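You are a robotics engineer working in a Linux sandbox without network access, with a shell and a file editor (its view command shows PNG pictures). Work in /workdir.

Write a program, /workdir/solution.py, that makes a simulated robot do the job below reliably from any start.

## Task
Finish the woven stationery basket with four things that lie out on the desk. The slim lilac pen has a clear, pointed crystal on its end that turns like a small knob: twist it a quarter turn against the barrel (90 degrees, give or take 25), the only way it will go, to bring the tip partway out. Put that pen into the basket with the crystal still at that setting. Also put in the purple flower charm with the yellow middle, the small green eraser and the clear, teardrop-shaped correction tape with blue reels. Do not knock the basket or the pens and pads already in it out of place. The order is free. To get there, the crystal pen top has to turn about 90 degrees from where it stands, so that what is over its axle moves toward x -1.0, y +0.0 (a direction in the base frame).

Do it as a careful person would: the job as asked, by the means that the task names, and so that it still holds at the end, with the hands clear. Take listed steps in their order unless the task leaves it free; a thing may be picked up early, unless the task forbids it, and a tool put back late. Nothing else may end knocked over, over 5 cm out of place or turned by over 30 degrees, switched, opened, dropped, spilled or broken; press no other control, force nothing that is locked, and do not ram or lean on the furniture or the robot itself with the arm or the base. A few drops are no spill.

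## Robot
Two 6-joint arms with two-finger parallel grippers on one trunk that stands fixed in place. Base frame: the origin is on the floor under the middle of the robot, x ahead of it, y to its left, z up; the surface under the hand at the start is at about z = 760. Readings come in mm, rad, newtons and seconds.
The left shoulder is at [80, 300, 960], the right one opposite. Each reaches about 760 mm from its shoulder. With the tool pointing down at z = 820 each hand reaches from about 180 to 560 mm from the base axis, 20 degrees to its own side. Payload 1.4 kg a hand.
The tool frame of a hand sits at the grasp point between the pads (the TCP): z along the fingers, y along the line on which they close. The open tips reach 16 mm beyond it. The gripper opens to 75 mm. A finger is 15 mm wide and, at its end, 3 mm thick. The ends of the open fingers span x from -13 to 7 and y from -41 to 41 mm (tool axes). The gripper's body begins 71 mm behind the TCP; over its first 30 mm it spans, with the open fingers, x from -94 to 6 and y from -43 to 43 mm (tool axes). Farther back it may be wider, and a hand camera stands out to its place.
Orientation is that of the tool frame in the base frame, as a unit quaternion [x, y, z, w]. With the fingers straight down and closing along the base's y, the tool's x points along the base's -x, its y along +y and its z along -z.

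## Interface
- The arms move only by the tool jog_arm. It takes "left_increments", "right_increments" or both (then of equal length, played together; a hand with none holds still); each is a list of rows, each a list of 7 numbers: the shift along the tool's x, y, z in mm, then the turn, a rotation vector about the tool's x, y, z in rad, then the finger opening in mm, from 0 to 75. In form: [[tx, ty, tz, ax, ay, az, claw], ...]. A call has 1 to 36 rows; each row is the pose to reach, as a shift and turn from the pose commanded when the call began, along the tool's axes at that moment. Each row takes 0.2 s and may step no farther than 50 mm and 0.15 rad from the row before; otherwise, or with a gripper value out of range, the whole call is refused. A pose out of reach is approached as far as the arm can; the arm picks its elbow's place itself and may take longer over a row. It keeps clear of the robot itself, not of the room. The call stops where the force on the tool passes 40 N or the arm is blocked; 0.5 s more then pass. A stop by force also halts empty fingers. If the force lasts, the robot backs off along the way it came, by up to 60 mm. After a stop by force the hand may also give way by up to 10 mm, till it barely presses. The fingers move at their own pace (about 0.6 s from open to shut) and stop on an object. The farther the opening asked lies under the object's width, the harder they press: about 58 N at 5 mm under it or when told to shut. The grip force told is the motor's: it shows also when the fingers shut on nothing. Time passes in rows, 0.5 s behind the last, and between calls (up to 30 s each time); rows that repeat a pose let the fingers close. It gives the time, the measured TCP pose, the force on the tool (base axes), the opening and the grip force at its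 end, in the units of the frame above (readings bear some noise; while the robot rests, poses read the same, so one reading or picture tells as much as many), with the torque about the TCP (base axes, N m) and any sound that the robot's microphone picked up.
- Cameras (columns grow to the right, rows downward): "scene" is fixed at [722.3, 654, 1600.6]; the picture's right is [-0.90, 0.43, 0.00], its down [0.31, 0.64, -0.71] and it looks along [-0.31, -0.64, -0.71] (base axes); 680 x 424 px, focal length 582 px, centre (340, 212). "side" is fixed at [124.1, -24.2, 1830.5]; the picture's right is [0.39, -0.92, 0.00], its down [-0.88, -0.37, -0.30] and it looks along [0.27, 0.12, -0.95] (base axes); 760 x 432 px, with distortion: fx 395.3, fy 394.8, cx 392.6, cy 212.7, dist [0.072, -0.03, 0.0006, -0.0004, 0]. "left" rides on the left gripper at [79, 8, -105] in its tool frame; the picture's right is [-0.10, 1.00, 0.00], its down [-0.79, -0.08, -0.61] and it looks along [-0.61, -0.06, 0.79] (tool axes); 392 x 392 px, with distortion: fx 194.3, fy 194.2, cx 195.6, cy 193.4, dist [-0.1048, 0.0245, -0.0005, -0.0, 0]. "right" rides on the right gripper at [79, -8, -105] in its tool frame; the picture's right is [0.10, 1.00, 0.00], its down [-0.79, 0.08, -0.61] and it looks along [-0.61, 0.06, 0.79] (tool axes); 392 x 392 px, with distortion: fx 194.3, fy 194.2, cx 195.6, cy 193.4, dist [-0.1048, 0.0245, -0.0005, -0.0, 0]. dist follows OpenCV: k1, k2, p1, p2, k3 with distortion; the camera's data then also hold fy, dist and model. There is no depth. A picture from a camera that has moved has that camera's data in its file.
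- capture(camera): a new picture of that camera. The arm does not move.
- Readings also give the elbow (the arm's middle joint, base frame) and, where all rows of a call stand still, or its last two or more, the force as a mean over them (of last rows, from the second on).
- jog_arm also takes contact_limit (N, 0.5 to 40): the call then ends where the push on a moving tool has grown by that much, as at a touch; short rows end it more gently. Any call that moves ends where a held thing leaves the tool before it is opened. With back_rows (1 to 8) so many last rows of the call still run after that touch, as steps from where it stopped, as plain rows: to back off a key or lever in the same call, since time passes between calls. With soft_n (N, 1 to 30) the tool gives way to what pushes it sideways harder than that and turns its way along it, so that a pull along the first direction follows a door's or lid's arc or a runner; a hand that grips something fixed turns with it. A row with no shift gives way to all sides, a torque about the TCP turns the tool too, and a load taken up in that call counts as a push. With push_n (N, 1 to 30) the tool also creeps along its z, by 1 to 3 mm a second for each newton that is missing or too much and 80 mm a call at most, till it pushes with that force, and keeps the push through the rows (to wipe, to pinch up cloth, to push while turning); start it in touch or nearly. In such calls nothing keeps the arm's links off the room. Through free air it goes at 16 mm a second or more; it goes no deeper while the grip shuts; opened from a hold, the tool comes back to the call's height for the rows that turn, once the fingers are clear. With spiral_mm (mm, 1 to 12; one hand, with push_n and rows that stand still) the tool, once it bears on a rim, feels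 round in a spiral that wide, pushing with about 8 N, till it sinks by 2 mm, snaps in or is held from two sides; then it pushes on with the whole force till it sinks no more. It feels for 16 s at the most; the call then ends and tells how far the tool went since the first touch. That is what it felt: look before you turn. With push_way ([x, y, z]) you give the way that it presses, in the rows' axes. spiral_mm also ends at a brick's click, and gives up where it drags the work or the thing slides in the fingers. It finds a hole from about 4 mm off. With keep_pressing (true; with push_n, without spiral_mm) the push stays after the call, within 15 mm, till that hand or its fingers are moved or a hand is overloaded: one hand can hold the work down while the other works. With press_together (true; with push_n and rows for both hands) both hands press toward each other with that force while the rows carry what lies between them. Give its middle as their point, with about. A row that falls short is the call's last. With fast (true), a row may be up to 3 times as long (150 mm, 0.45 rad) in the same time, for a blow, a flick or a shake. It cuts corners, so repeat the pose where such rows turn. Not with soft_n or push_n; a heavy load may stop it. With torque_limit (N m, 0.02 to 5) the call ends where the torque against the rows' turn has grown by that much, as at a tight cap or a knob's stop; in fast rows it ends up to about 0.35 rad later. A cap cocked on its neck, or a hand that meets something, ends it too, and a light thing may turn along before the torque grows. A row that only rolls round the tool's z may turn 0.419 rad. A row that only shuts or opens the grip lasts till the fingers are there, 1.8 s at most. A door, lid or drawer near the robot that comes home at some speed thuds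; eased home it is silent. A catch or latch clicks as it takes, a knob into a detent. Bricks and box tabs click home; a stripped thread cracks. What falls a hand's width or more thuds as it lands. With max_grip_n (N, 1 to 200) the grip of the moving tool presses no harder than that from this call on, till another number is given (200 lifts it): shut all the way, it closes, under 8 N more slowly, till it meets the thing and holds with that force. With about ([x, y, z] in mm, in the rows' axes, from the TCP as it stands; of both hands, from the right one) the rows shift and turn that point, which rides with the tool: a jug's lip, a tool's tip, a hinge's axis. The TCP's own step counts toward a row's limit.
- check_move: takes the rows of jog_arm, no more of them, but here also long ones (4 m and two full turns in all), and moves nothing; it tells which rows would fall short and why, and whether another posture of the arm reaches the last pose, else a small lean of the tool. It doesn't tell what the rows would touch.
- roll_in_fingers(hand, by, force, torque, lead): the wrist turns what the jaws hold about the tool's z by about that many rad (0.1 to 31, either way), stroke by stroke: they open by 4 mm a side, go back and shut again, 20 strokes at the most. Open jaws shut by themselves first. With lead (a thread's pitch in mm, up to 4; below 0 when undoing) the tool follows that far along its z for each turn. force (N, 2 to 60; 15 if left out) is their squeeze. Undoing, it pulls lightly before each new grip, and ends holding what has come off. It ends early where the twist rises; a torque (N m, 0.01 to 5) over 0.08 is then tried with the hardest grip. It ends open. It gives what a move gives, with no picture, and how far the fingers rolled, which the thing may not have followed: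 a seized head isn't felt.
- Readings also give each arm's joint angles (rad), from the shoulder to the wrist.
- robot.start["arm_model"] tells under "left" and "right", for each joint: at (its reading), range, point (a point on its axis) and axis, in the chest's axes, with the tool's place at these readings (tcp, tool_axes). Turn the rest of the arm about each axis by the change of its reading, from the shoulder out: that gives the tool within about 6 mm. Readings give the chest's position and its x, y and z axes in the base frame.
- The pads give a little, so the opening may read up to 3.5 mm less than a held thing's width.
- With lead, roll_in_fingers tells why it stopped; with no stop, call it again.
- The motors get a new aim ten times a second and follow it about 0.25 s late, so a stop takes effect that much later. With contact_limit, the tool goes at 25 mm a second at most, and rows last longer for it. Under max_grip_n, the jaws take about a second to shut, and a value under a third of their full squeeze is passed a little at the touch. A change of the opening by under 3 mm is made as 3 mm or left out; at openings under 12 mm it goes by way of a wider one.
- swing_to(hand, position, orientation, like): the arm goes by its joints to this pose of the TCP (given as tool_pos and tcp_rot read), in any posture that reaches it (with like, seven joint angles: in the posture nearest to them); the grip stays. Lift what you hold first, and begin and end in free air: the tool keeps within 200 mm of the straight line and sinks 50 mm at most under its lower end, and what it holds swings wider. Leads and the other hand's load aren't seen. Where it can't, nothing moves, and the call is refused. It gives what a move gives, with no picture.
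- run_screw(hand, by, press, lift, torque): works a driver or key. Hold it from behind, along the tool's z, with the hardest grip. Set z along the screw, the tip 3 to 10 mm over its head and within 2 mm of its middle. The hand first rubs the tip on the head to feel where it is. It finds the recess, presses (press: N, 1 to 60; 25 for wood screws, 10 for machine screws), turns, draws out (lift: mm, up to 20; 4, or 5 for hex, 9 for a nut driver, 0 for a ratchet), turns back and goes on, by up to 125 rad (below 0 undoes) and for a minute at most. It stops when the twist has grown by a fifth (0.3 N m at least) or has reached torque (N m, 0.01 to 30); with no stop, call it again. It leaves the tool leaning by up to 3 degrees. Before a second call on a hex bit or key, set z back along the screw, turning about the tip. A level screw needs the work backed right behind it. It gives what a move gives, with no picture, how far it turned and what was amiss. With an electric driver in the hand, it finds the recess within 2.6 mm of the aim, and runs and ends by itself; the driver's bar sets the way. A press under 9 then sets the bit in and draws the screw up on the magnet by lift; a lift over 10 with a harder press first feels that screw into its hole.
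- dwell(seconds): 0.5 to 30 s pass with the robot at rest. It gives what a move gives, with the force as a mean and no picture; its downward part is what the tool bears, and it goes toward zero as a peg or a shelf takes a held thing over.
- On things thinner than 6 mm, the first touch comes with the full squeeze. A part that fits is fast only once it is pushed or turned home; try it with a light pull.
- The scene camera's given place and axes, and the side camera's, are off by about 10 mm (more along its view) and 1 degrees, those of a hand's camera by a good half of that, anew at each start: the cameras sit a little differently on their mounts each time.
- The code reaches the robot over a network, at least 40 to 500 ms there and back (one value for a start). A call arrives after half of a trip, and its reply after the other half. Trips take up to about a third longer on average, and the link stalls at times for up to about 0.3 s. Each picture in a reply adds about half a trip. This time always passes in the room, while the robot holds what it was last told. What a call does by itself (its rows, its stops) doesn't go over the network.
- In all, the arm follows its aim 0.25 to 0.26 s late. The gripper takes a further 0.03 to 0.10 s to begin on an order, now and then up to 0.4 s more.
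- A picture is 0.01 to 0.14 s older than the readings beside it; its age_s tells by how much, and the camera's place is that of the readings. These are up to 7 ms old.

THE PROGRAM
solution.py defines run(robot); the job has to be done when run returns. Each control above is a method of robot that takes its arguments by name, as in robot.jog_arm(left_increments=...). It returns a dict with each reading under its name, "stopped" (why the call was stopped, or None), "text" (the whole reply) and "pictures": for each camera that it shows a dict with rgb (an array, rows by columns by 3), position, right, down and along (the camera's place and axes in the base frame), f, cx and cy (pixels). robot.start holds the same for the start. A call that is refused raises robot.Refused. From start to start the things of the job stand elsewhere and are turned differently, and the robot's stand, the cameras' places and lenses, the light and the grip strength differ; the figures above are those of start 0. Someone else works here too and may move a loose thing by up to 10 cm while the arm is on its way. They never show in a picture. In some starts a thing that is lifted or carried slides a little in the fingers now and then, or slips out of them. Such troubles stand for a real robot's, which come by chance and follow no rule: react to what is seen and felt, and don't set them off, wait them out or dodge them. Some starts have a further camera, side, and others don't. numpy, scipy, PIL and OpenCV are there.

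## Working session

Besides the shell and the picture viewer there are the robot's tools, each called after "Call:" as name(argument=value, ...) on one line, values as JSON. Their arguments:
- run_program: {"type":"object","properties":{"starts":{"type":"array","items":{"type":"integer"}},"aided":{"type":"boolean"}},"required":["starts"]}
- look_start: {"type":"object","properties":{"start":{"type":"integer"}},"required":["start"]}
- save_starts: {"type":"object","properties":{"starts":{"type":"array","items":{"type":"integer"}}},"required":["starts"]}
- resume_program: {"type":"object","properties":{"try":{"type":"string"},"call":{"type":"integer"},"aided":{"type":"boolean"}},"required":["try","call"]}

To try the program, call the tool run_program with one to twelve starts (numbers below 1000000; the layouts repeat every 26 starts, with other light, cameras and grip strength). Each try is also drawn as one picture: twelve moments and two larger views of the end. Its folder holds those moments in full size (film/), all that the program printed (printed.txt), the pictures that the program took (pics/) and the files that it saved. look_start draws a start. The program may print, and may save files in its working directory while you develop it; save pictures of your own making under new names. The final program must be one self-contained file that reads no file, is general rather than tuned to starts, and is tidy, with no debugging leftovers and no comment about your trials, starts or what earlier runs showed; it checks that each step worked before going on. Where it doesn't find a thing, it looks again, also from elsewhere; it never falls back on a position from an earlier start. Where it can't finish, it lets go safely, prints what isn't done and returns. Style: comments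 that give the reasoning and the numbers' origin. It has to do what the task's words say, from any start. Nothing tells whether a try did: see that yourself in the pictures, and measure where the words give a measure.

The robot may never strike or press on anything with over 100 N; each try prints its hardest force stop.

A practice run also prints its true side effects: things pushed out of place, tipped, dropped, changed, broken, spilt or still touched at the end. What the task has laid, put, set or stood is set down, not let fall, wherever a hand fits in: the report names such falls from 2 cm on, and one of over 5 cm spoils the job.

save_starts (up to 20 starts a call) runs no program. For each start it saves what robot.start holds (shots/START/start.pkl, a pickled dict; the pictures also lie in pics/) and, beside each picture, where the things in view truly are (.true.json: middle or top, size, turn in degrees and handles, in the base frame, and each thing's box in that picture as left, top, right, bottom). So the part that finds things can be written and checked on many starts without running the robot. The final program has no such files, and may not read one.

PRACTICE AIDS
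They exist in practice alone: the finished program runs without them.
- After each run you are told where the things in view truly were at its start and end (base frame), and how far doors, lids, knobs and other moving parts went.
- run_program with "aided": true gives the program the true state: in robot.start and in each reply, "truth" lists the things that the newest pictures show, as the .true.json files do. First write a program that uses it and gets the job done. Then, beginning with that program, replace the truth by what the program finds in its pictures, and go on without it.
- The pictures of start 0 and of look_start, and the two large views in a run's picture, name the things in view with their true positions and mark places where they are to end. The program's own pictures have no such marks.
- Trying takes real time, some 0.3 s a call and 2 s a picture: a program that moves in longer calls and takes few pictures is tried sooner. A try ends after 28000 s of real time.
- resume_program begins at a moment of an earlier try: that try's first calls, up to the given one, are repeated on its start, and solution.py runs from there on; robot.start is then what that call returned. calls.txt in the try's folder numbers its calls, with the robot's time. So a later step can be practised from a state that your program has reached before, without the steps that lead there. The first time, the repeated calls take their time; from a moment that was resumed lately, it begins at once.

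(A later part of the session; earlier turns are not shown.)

```bash
cd /workdir; cat dev/p3_arm.py; cat dev/shim.py; cat dev/build.sh
```

```text
# ------------------------------------------------------------------ moving

class Arm:
    """One arm with its gripper and camera.

    Moves are planned in joint angles: azimuth, lift, elbow bend, and the
    wrist's pitch, yaw and roll. jog_arm takes steps from the last command, so
    the command is tracked here as `aim` (where the arm should be) plus `trim`
    (what is added to make up for friction and sag).
    """

    # The ranges of arm_model in these angles. The elbow is kept bent, since in
    # a straight arm the joints' friction reads as a great force and stops it.
    LOW = np.array([-2.0, -1.5, 0.3, -1.296, -1.536, -2.059])
    HIGH = np.array([2.0, 2.0, 2.80, 1.776, 1.536, 2.059])

    def __init__(self, robot, side):
        self.robot, self.side = robot, side
        self.sign = 1 if side == "left" else -1
        model = robot.start["arm_model"][side]
        point, tool = np.array(model["point"]), np.array(model["tool_axes"])
        wrist = point[6] + tool[2] * np.dot(point[5] - point[6], tool[2])
        self.shoulder = np.array([*point[0, :2], point[1, 2]]) + robot.start["chest position"]
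        self.offset = np.linalg.norm((point[1] - point[0])[:2])
        self.links = np.linalg.norm([point[3] - point[1], point[4] - point[3], wrist - point[4]], axis=1)
        self.tcp = tool @ (model["tcp"] - wrist)
        self.opening = 75.0
        self.held = None  # the name of what it holds
        self.load = np.zeros((0, 3))  # that thing's tail and head, in the tool frame
        self.camera_shift = np.zeros(3)
        self.home = self.stance(0.35 * self.sign, 290, 940, 0)
        self.read(robot.start)
        self.sync()

    def joints(self, p, R):
        x, z = R[..., 0], R[..., 2]
        wrist = p - R @ self.tcp - self.shoulder
        azimuth = np.arctan2(wrist[..., 1], wrist[..., 0])
        out = np.stack([np.cos(azimuth), np.sin(azimuth), 0 * azimuth], -1)
        yaw = np.arcsin(np.clip(np.sum(z * np.cross(UP, out), -1), -1, 1))
        pitch = np.arctan2(np.sum(z * out, -1), z[..., 2] + 0 * azimuth) % (2 * np.pi)
        x0 = np.cos(pitch)[..., None] * out - np.sin(pitch)[..., None] * UP
        roll = np.arctan2(np.sum(np.cross(x0, x) * z, -1), np.sum(x0 * x, -1))
        a, b, c = self.links
        r = np.hypot(wrist[..., 0], wrist[..., 1]) - self.offset - c * np.sin(pitch)
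        h = wrist[..., 2] - c * np.cos(pitch)
        # Out of reach, the bend comes out as 0, which is outside its range.
        bend = np.arccos(np.clip((r * r + h * h - a * a - b * b) / (2 * a * b), -1, 1))
        lift = np.arctan2(r, h) - np.arctan2(b * np.sin(bend), a + b * np.cos(bend))
        return np.stack([azimuth, lift, bend, pitch - lift - bend, yaw, roll], -1)

    def pose(self, q):
        out = np.stack([np.cos(q[..., 0]), np.sin(q[..., 0]), 0 * q[..., 0]], -1)
        angles = np.cumsum(q[..., 1:4], -1)[..., None]
        along = np.sin(angles) * out[..., None, :] + np.cos(angles) * UP
        wrist = self.shoulder + self.offset * out + self.links @ along
        yaw, roll, side = q[..., 4:5], q[..., 5:6], np.cross(UP, out)
        z = np.cos(yaw) * along[..., 2, :] + np.sin(yaw) * side
        x0 = np.cross(side, along[..., 2, :])
        x = np.cos(roll) * x0 + np.sin(roll) * np.cross(z, x0)
        R = np.stack([x, np.cross(z, x), z], -1)
        return wrist + R @ self.tcp, R

    def slack(self, q):
        """The least angle between a joint and the end of its range."""
        return np.minimum(q - self.LOW, self.HIGH - q).min(-1)

    def bearing(self, p):
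        return np.arctan2(p[1] - self.shoulder[1], p[0] - self.shoulder[0])

    def stance(self, azimuth, radius, z, tilt):
        """Joints for a TCP so placed about the shoulder, the fingers leaning outward."""
        p = np.array([*(self.shoulder[:2] + radius * np.array([np.cos(azimuth), np.sin(azimuth)])), z])
        return self.joints(p, Rotation.from_euler("ZY", [azimuth, np.pi - tilt]).as_matrix())

    def read(self, reply):
        self.p = np.array(reply[self.side + "_tool_pos"])
        self.R = Rotation.from_quat(reply[self.side + "_tcp_rot"]).as_matrix()
        self.q = self.joints(self.p, self.R)
        self.width = reply[self.side + "_grip_width"]

    def sync(self):
        """Make the command known again, by commanding the pose that is read."""
        self.aim, self.trim = self.q, np.zeros(6)
        quaternion = Rotation.from_matrix(self.R).as_quat().tolist()
        with suppress(self.robot.Refused):  # the reading is near enough to get away by
            self.read(self.robot.swing_to(hand=self.side, position=self.p.tolist(),
                                          orientation=quaternion))

    def send(self, commands, **options):
        last = self.aim + self.trim
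        for rows in np.array_split(commands, -(-len(commands) // 30)):
            (p0, R0), (p, R) = self.pose(last), self.pose(rows)
            increments = np.column_stack([(p - p0) @ R0, Rotation.from_matrix(R0.T @ R).as_rotvec(),
                                          np.full(len(rows), self.opening)])
            reply = self.robot.jog_arm(**{self.side + "_increments": increments.tolist()}, **options)
            self.read(reply)
            if reply["stopped"]:
                raise Trouble(reply["stopped"])
            if self.held and self.width < SHUT:
                raise Trouble(f"the {self.held} has slipped out of the fingers")
            if "out of reach" in reply["text"]:
                raise Trouble(f"the {self.side} arm falls short")
            last = rows[-1]

    def follow(self, path, trim=None, step=25.0):
        """Go through joint angles, `step` mm or a like turn to the row, and come to rest."""
        if self.slack(path[-1]) < 0:
            raise Trouble(f"a pose is out of the {self.side} arm's reach")
        trim = self.trim if trim is None else trim
        path = np.vstack([self.aim, path]) + np.linspace(self.trim, trim, len(path) + 1)
        path[1:] = np.clip(path[1:], self.LOW, self.HIGH)
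        p, R = self.pose(path)
        turns = Rotation.from_matrix(R[:-1].transpose(0, 2, 1) @ R[1:]).magnitude()
        way = np.maximum(np.linalg.norm(np.diff(p, axis=0), axis=1), 250 * turns)
        rows = np.r_[0, np.cumsum(way / step + 1e-9)]
        at = np.r_[np.linspace(0, rows[-1], int(rows[-1]) + 2)[1:], rows[-1]]
        commands = np.column_stack([np.interp(at, rows, angles) for angles in path.T])
        self.send(commands)
        self.aim, self.trim = commands[-1] - trim, trim

    def slide(self, p, R=None, step=15.0):
        """Move the TCP along a straight line."""
        p0, R0 = self.pose(self.aim)
        share = np.linspace(0, 1, 21)[1:, None]
        spin = Rotation.from_matrix(R0.T @ (R0 if R is None else R)).as_rotvec()
        self.follow(self.joints(p0 + share * (p - p0), R0 @ Rotation.from_rotvec(share * spin).as_matrix()), step=step)

    def shift(self, by, step=15.0):
        self.slide(self.pose(self.aim)[0] + by, step=step)

    def settle(self):
        """Add to the command what friction and sag keep the joints short of the aim."""
        for _ in range(3):
            if np.linalg.norm(self.p - self.pose(self.aim)[0]) < 1.5:
                break
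            self.follow(self.aim[None], np.clip(self.trim + 0.8 * (self.aim - self.q), -0.05, 0.05))

    def stay(self, rows, **options):
        self.send(np.array([self.aim + self.trim] * rows), **options)

    def grip(self, opening, squeeze=200.0):
        self.opening = float(np.clip(opening, 0, 75))
        self.stay(6, max_grip_n=squeeze)

    def release(self, opening):
        self.held, self.load = None, np.zeros((0, 3))
        self.grip(opening)

    def touch_down(self):
        """Creep straight down until the tool bears lightly on something."""
        # In free air a call sinks it by about a 25th of its distance from the shoulder.
        least = np.linalg.norm((self.p - self.shoulder)[:2]) / 40
        for _ in range(6):
            before = self.p[2]
            self.stay(12, push_n=2.0, push_way=(-UP @ self.R).tolist())
            if before - self.p[2] < least:
                break
        self.aim = self.q

    def back_off(self):
        """Draw the fingers straight back, up to 70 mm, as far as the joints allow."""
        p, R = self.pose(self.aim)
        path = self.joints(p - np.outer(range(5, 71, 5), R[:, 2]), R)
        path = path[np.cumprod(self.slack(path) > 0) > 0]
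        if len(path):
            self.follow(path, step=15)

    def hull(self):
        return np.vstack([hand_points(self.width), self.load])

    def picture(self):
        return self.robot.capture(camera=self.side)["pictures"][self.side]

    def look(self):
        return View(self.picture(), self.camera_shift)




# ---- development logging ----
import pickle as _pickle, traceback as _tb
np.set_printoptions(precision=1, suppress=True, linewidth=200, legacy='1.25')
class _Proxy:
    def __init__(s, robot):
        s._r = robot; s.start = robot.start; s.Refused = robot.Refused
        s.log = [('start', {}, robot.start, '')]; s.last = dict(robot.start); s.tag = ''
        s.T = {t['name']: t for t in robot.start.get('truth', [])}
    def __getattr__(s, name):
        f = getattr(s._r, name)
        def call(**kw):
            r = f(**kw)
            s.last.update({k: v for k, v in r.items() if k not in ('pictures',)})
            s.T.update({t['name']: t for t in r.get('truth', [])})
            stack = [fr.name for fr in _tb.extract_stack()[:-1] if fr.filename.endswith('solution.py')]
            s.log.append((name, kw, dict(s.last, pictures={c: {k: v for k, v in p.items() if k != 'rgb'} for c, p in r.get('pictures', {}).items()}), s.tag + ' ' + '>'.join(stack[2:])))
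            if r.get('stopped'): print('   [stopped]', len(s.log) - 1, r['stopped'])
            return r
        return call
    def true(s, name):
        return np.array(s.T[name]['centre']) if name in s.T else np.full(3, np.nan)
    def thing(s, name):
        return s.true({'pen': 'lilac crystal pen', 'tape': 'correction tape supply reel', 'eraser': 'marbled eraser', 'charm': 'flower charm'}[name])
    def crystal(s):
        if 'crystal pen top' not in s.T: return np.zeros(3), np.zeros(3), 0
        t = s.T['crystal pen top']; a = np.array(t['centre']) - s.true('lilac crystal pen'); a = unit(a / 88 + np.array(t['axis']))
        return np.array(t['centre']) + 19 * a, a, t['now']
    def held(s, arm, name=None):
        name = name or arm.held
        if not s.T: return '#%d' % (len(s.log) - 1)
        fresh = [t['name'] for t in s.last.get('truth', [])]
        return '#%d true %s in tool %s %s' % (len(s.log) - 1, s.thing(name), (s.thing(name) - arm.p) @ arm.R, '' if any(name in f for f in fresh) else 'STALE')
_run = run
def run(robot):
    global DEV
    p = DEV = _Proxy(robot)
    try:
        _run(p)
        if p.T:
            first = {}
            for _, _, r, _ in p.log:
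                for t in r.get('truth', []): first.setdefault(t['name'], t)
            p.capture(camera='scene')
            mv = [(n, np.linalg.norm(p.true(n) - t['centre']), (p.T[n].get('yaw', 0) - t.get('yaw', 0) + 180) % 360 - 180) for n, t in first.items()]
            print('MOVED', [(n, round(d), round(a)) for n, d, a in mv if (d > 2 or abs(a) > 3) and not any(k in n for k in ('crystal', 'correction', 'charm', 'marbled'))])
    finally:
        p.log[0] = ('start', {}, dict(robot.start, pictures={c: {k: v for k, v in q.items() if k != 'rgb'} for c, q in robot.start['pictures'].items()}), '')
        _pickle.dump(p.log, open('log.pkl', 'wb'))
#!/bin/bash
cd /workdir
if [ "$1" = final ]; then cat dev/p[1-4]_*.py | grep -v '#DEV' > solution.py; else cat dev/p[1-4]_*.py dev/shim.py > solution.py; fi
python -m py_compile solution.py
```

```bash
cd /workdir; cat dev/p4_job.py
```

```text
# ----------------------------------------------------------------- the job

class Job:
    def __init__(self, robot):
        self.robot = robot
        self.arms = [Arm(robot, "left"), Arm(robot, "right")]
        self.basket = None
        self.misses = []  # where a thing seemed to be, but could not be taken
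        self.tries = Counter()  # how often each arm has gone for each thing
        self.stowed = set()  # what has last left a hand over the basket
        self.turned = 0.0  # how far the crystal has been turned
        self.source = None  # the tool pose at which the held thing was taken
        self.troubled = False  # whether the hands have to be freed before the next step

    # -- getting about

    def travel(self, arm, goal, gap=30.0):
        """Go to these joint angles, arching over the basket as far as needed."""
        arm.sync()
        share = np.linspace(0, 1, 41)[1:, None]
        for arch in np.arange(0, 0.8, 0.05):
            path = arm.aim + share * (goal - arm.aim)
            path[:-1, 1] -= arch * np.sin(np.pi * share[:-1, 0]) ** 0.7
            if self.basket is None:
                break
            room = self.basket.clearance(*arm.pose(path), arm.hull())
            if room.min() >= min(gap, room[0], room[-1]) - 2:
                break
        else:
            raise Trouble("there is no clear way past the basket")
        arm.follow(path)

    def park(self, arm):
        self.travel(arm, arm.home)

    def above(self, arm, p, R, height):
        """Joints for hovering over a grasp, leaning outward where reach demands it."""
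        across = turn(UP, arm.bearing(p)) @ (0, -1, 0)
        q = arm.joints(p + height * UP, turn(across, np.radians(range(0, 50, 3))) @ R)
        fits = np.flatnonzero(arm.slack(q) > 0.03)
        if not len(fits):
            raise Trouble("there is no room above the grasp")
        return q[fits[0]]

    def rise(self, arm):
        arm.follow(np.linspace(arm.aim, self.above(arm, arm.p, arm.R, 70), 10), step=15)

    # -- looking

    def prepare(self):
        """Find the basket, and each hand camera's true place on its gripper."""
        for arm in self.arms:
            self.park(arm)
        places = [fit_basket(View(self.robot.capture(camera="scene")["pictures"]["scene"]))]
        for arm in self.arms:
            pictures = [self.robot.start["pictures"][arm.side]]
            for azimuth in (-0.1, -0.45, -0.7):
                self.travel(arm, arm.stance(azimuth * arm.sign, 430, 1000, 0.45))
                pictures.append(arm.picture())
            # In the mean of several pictures the background blurs and the fingers stay sharp.
            mean = View(pictures[-1])
            mean.tints = np.mean([View(picture).tints for picture in pictures], 0)
            arm.camera_shift, contrast = fit_fingers(mean, arm.p, arm.R)
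            fits = [fit_basket(View(picture, arm.camera_shift)) for picture in pictures[1:]]
            print(arm.side, 'shift', arm.camera_shift, round(contrast, 2), fits)  #DEV
            fits = [fit for fit in fits if fit is not None]
            places.append(np.median(fits, 0) if fits else None)
            self.park(arm)
        places = [place for place in places if place is not None]
        if not places:
            raise Trouble("the basket is not to be seen")
        self.basket = Basket(np.mean(places, 0))
        print('basket', self.basket.middle, places, 'true', DEV.true('woven basket'))  #DEV

    def sweep(self, arms, rings):
        """Views of the desk from rings of (radius, tilt, first azimuth) about each shoulder."""
        for (radius, tilt, first), arm in product(rings, arms):
            for azimuth in first - 0.43 * np.arange(4):
                self.travel(arm, arm.stance(azimuth * arm.sign, radius, 940, tilt))
                yield arm, arm.look()
            self.park(arm)

    def search(self, name):
        """Sweep the desk until the thing is seen clearly. Returns the best sighting, or None."""
        arms = self.arms if name in ("charm", "eraser") else self.arms[::-1]
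        best, least = None, 2 * CLEAR if name in self.stowed else np.inf
        for arm, view in self.sweep(arms, ((330, 0.1, 0.45), (220, 0.0, 0.65), (430, 0.3, 0.55))):
            seen = find(view, name, self.basket.middle, arm.p, 330)
            if seen: print('search', name, arm.side, round(seen.misfit, 2), seen.point)  #DEV
            if seen and seen.misfit < LIKELY:
                doubt = seen.misfit + CLEAR * sum(np.linalg.norm(seen.point - miss) < 40 for miss in self.misses)
                if doubt < least:
                    best, least = seen, doubt
            if least < CLEAR:
                self.park(arm)
                break
        return best

    def left_out(self):
        """The things that are still to be seen on the desk."""
        names = set()
        for arm, view in self.sweep(self.arms, ((350, 0.15, 0.45),)):
            for name in THINGS:
                seen = find(view, name, self.basket.middle, arm.p, 330)
                if seen and seen.misfit < 0.45: print('left out', name, arm.side, round(seen.misfit, 2), seen.point)  #DEV
                if seen and seen.misfit < CLEAR:
                    names.add(name)
        return names

    # -- taking from the desk

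    def plan_grasp(self, arm, name, seen):
        """The cost and the tool pose of the best grasp with this arm, or None."""
        thing, best = THINGS[name], None
        hull = hand_points(thing.opening)
        for way, lean in product(range(thing.ways), np.radians(steps(thing.lean, 10))):
            x = turn(UP, 2 * np.pi * way / thing.ways) @ seen.axis
            # Leaning about the closing line keeps both tips on the desk.
            R = frame(-UP, x) @ turn(np.array([0.0, 1.0, 0.0]), lean)
            p = seen.point + 2 * UP - R @ (0, 0, TIPS - 2)
            around = np.array([-10 * UP, 25 * UP, 25 * UP + thing.offset * seen.axis])
            slack = arm.slack(arm.joints(p + around, R)).min()
            if slack < 0.04 or self.basket.clearance(p, R, hull) < -3:
                continue
            cost = 3 * abs(lean) + max(0.5 - slack, 0)
            if best is None or cost < best[0]:
                best = cost, p, R
        return best

    def choose_arm(self, name, seen):
        """The arm with the easiest grasp, the shortest reach to the basket and the fewest tries."""
        costs = {arm: plan[0] + np.linalg.norm(arm.shoulder - self.basket.middle) / 100
                 + 0.3 * self.tries[arm, name]
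                 for arm in self.arms if (plan := self.plan_grasp(arm, name, seen))}
        if not costs:
            self.misses.append(seen.point)
            raise Trouble(f"the {name} lies where neither hand can take it")
        return min(costs, key=costs.get)

    def look_near(self, arm, name, expected):
        """A closer sighting. A glint can hide a thing, so the camera is rolled about if need be."""
        for roll in (0.0, 0.5, -1.0):
            if roll:
                arm.follow(np.clip(arm.aim + (0, 0, 0, 0, 0, roll), arm.LOW, arm.HIGH)[None])
            seen = find(arm.look(), name, self.basket.middle, expected, 200)
            print('look', name, roll, seen and round(seen.misfit, 2), 'off', None if seen is None else (seen.point - arm.p) @ arm.R)  #DEV
            if seen and seen.misfit < LIKELY:
                return seen
        self.misses.append(expected)
        raise Trouble(f"the {name} is not where it was seen")

    def aim_at(self, arm, name, seen):
        """Bring the open fingers just over the thing, looking after every move.

        The arm's readings are off by a centimetre, but camera and fingers are
        off together, so the error shrinks as the fingers close in.
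        """
        height = 85
        for _ in range(8):
            plan = self.plan_grasp(arm, name, seen)
            if plan is None:
                raise Trouble(f"the {name} is out of the {arm.side} arm's reach")
            _, p, R = plan
            off = np.linalg.norm((arm.p - p)[:2])
            if height == 22 and off < 3:
                return seen, p, R
            height = 22 if off < 30 else 85
            if height == 22:
                arm.slide(p + height * UP, R)
                arm.settle()
            else:
                self.travel(arm, self.above(arm, p, R, height))
            seen = self.look_near(arm, name, seen.point)
        raise Trouble(f"the hand does not come to rest over the {name}")

    def pick(self, arm, name, seen):
        thing = THINGS[name]
        arm.grip(75)
        seen, p, R = self.aim_at(arm, name, seen)
        p = p + thing.offset * seen.axis
        arm.slide(p + 22 * UP, R)
        arm.settle()
        arm.grip(thing.opening)
        arm.touch_down()
        print('touched', arm.p, (seen.point - arm.p) @ arm.R)  #DEV
        arm.grip(0, thing.squeeze)
        print('gripped', arm.width, arm.p)  #DEV
        if abs(arm.width - thing.width) > 0.2 * thing.width + 1:
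            raise Trouble(f"the fingers did not close properly on the {name}")
        self.stowed.discard(name)
        self.source = p, R
        arm.held, arm.load = name, np.outer(np.linspace(*thing.ends, 5), seen.axis @ R) + (0, 0, 10)
        self.rise(arm)
        arm.look()  #DEV
        print('lifted', arm.width, arm.p, DEV.held(arm))  #DEV

    def lay(self, arm, p, R):
        """Set the held thing down on the desk."""
        self.travel(arm, self.above(arm, p, R, 85))
        arm.slide(p + 15 * UP, R)
        arm.touch_down()
        arm.release(THINGS[arm.held].opening)
        self.rise(arm)

    # -- turning the crystal

    def present(self, holder):
        """Hold the pen up, crystal toward the other hand. Returns crystal, axis, holder's z."""
        # Steep and leaning to the other side, it leaves both wrists far from
        # their limits, and the open desk lies under it and behind it in the views.
        axis = Rotation.from_euler("ZY", [-105 * holder.sign, 27], degrees=True).apply(UP)
        crystal = np.array([self.basket.middle[0] - 360, 30.0 * holder.sign, 940.0])
        fingers = unit(axis * axis[2] - UP)
        facing = np.sign(holder.load[-1, 0])  # +1 with the crystal on the camera's side
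        tcp = crystal - (CRYSTAL_AT - PEN_GRIP) * axis - 12 * fingers
        self.travel(holder, holder.joints(tcp, frame(fingers, facing * axis)))
        holder.settle()
        shaft = find_shaft(holder.look(), holder.p + holder.R @ (65, 0, 12), holder.R[:, 0])
        if shaft is None:
            raise Trouble("the pen does not show in the hand")
        reach = (shaft[0] - holder.p) @ holder.R[:, 0]
        grip = LILAC_END - reach if facing > 0 else reach
        print('presented', holder.side, facing, 'grip', grip, DEV.held(holder))  #DEV
        if not 20 < grip < BARREL_END - 15:  # a pad is 15 mm wide
            raise Trouble("the pen is not held by its barrel")
        return crystal + (PEN_GRIP - grip) * axis, axis, fingers

    def twist(self, holder):
        twister = self.arms[holder is self.arms[0]]
        crystal, axis, fingers = self.present(holder)

        def rolled(roll):
            return frame(-axis, turn(-axis, roll) @ fingers)

        # The pen is located by the twisting hand's own camera, rolled round it.
        twister.grip(75)
        self.travel(twister, twister.joints(crystal + 90 * axis, rolled(0)))
        for standoff, rolls in ((45, (-60, 0, 60)), (12, (70, 0, -70))):
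            views = []
            for roll in np.radians(rolls):
                twister.slide(crystal + standoff * axis, rolled(roll))
                twister.settle()
                views.append(twister.look())
            found = locate_crystal(views, crystal, axis)
            if found is None:
                raise Trouble("the crystal cannot be made out")
            print('pen at', found[0] - crystal, np.degrees(found[1] - axis), 'vs true', (found[0] - DEV.crystal()[0]) @ rolled(0))  #DEV
            crystal, axis = found

        def clasp(roll):
            """The tool pose with the middle of the pads on the crystal."""
            return crystal + rolled(roll) @ (3, 0, 0), rolled(roll)

        # The six-sided crystal lay on a flat, so there are flats 30 degrees round.
        first = np.radians(30)
        twister.slide(*clasp(first))
        twister.settle()
        print('before', DEV.crystal())  #DEV
        twister.grip(25)
        twister.grip(0, 20)
        print('closed', twister.width, DEV.crystal())  #DEV
        # The crystal turns anticlockwise seen from its point; 4 degrees go into play.
        angle = QUARTER_TURN - self.turned + np.radians(4)
        for roll in np.linspace(first, first - angle, 5)[1:]:
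            if not 8.5 < twister.width < 17:  # the crystal is 13 to 16 across, the shaft 8
                raise Trouble("the fingers do not have the crystal")
            before = twister.R
            try:
                twister.slide(*clasp(roll), step=10)
            finally:
                self.turned += Rotation.from_matrix(twister.R @ before.T).as_rotvec() @ axis
            print('twisted', round(np.degrees(self.turned)), twister.width, DEV.crystal())  #DEV
        twister.grip(50)
        twister.shift(70 * axis)
        self.park(twister)

    # -- setting down in the basket

    def plan_drop(self, arm, name, load):
        """The joints, the spot and the height of the lowest release over the contents."""
        hull = np.vstack([hand_points(THINGS[name].width + 12), load])
        rolls = [side * roll for side in (1, -1) for roll in range(60, 111, 10)]
        angles = np.radians(list(product((-25, -12, 0, 12, 25), range(115, 161, 4), rolls)))
        R = Rotation.from_euler("ZYZ", angles + (arm.bearing(self.basket.middle), 0, 0)).as_matrix()
        if name == "pen":
            # A push on its edges would turn the crystal, so it is held 10 degrees up.
            R = R[(R @ unit(load[-1] - load[0]))[:, 2] > np.sin(np.radians(10))]
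        best = None
        for dx, dy in product(range(-70, 11, 10), range(-60, 61, 15)):
            spot = self.basket.middle + (dx, dy, 0)
            p = spot - R @ load.mean(0)
            p[:, 2] -= self.basket.clearance(p, R, hull)
            q = arm.joints(p, R)
            height = (p + R @ load.mean(0))[:, 2] - CONTENTS_Z
            cost = height + 0.04 * np.hypot(dx + 25, dy - 20)
            cost[arm.slack(q) < 0.08] = np.inf
            i = cost.argmin()
            if best is None or cost[i] < best[0]:
                best = cost[i], q[i], spot, height[i]
        return best[1:]

    def place(self, arm):
        name = arm.held
        q, spot, height = self.plan_drop(arm, name, arm.load)
        print('drop', name, arm.side, spot - self.basket.middle, round(height), np.degrees(q))  #DEV
        lift = np.array([0.0, -1.0, 0.0, 0.0, 0.0, 0.0])  # raises the hand 700 mm to the rad
        self.travel(arm, q + 0.15 * lift)
        arm.settle()
        arm.look()  #DEV
        arm.follow(np.linspace(arm.aim, q + 0.02 * lift, 10), step=12)
        print('low', arm.p, arm.p - arm.pose(arm.aim)[0], DEV.held(arm))  #DEV
        arm.touch_down()
        print('touched', arm.p, arm.p - arm.pose(q)[0], DEV.held(arm))  #DEV
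        if arm.p[2] > max(arm.pose(q)[0][2] + 18, CONTENTS_Z + 45):
            arm.follow(np.linspace(arm.aim, q + 0.15 * lift, 10))
            raise Trouble(f"the {name} does not get down into the basket")
        arm.sync()
        DEV.z0 = DEV.thing(name)  #DEV
        arm.release(arm.width + 12)
        self.stowed.add(name)
        # It slides off the lower finger, and so comes to lie a little farther on.
        self.basket.heaps.append(((arm.p + 25 * arm.R[:, 2] - self.basket.middle)[:2], 40, 12))
        arm.shift(-35 * arm.R[:, 2] + 25 * UP, step=8)
        print('PLACED', name, arm.side, 'planned', round(height), 'moved', DEV.thing(name) - DEV.z0, 'rel', DEV.thing(name) - DEV.true('woven basket'))  #DEV
        arm.follow(np.linspace(arm.aim, arm.aim + 0.13 * lift, 10))
        self.park(arm)

    # -- the whole

    def recover(self):
        """Free both hands and park them; the empty one first, as it may be at the crystal."""
        for arm in sorted(self.arms, key=lambda arm: arm.held is not None):
            arm.sync()
            if arm.held and arm.width > SHUT:
                self.lay(arm, *self.source)
            elif np.abs(arm.q - arm.home).max() > 0.1:
                if arm.held and np.linalg.norm((arm.p - self.basket.middle)[:2]) < FOOT_RADIUS:
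                    self.stowed.add(arm.held)
                arm.release(arm.width + 20)
                arm.back_off()
            self.park(arm)
        self.troubled = False

    def attempt(self, step, *arguments):
        """Do a step, and again after each trouble. Returns its result, or None."""
        for _ in range(ATTEMPTS):
            try:
                if self.troubled:
                    self.recover()
                return step(*arguments)
            except (Trouble, self.robot.Refused) as trouble:
                print(f"Trouble: {trouble}.")
                self.troubled = True

    def stow(self, name):
        seen = self.search(name)
        if seen is None:
            if name in self.stowed:
                return
            raise Trouble(f"the {name} is not to be seen on the desk")
        arm = self.choose_arm(name, seen)
        self.tries[arm, name] += 1
        self.pick(arm, name, seen)
        if name == "pen" and self.turned < QUARTER_TURN - TURN_SLACK:
            self.twist(arm)
        self.place(arm)


def run(robot):
    job = Job(robot)
    job.attempt(job.prepare)
    if job.basket is None:
        print("Nothing is done: the basket was not found.")
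        return
    to_do = set(THINGS)
    for _ in range(2):
        for name in THINGS:
            if name in to_do:
                job.attempt(job.stow, name)
        to_do = job.attempt(job.left_out) or set()
        if not to_do:
            break
    job.attempt(job.recover)
    for name in sorted(to_do | set(THINGS) - job.stowed):
        print(f"Not done: the {name} is not in the basket.")
    if abs(job.turned - QUARTER_TURN) > TURN_SLACK:
        print("Not done: the crystal is not at a quarter turn.")
```

```bash
cd /workdir; dev/build.sh; cp -r dev dev_bak3; echo ok
```

```text
ok
```

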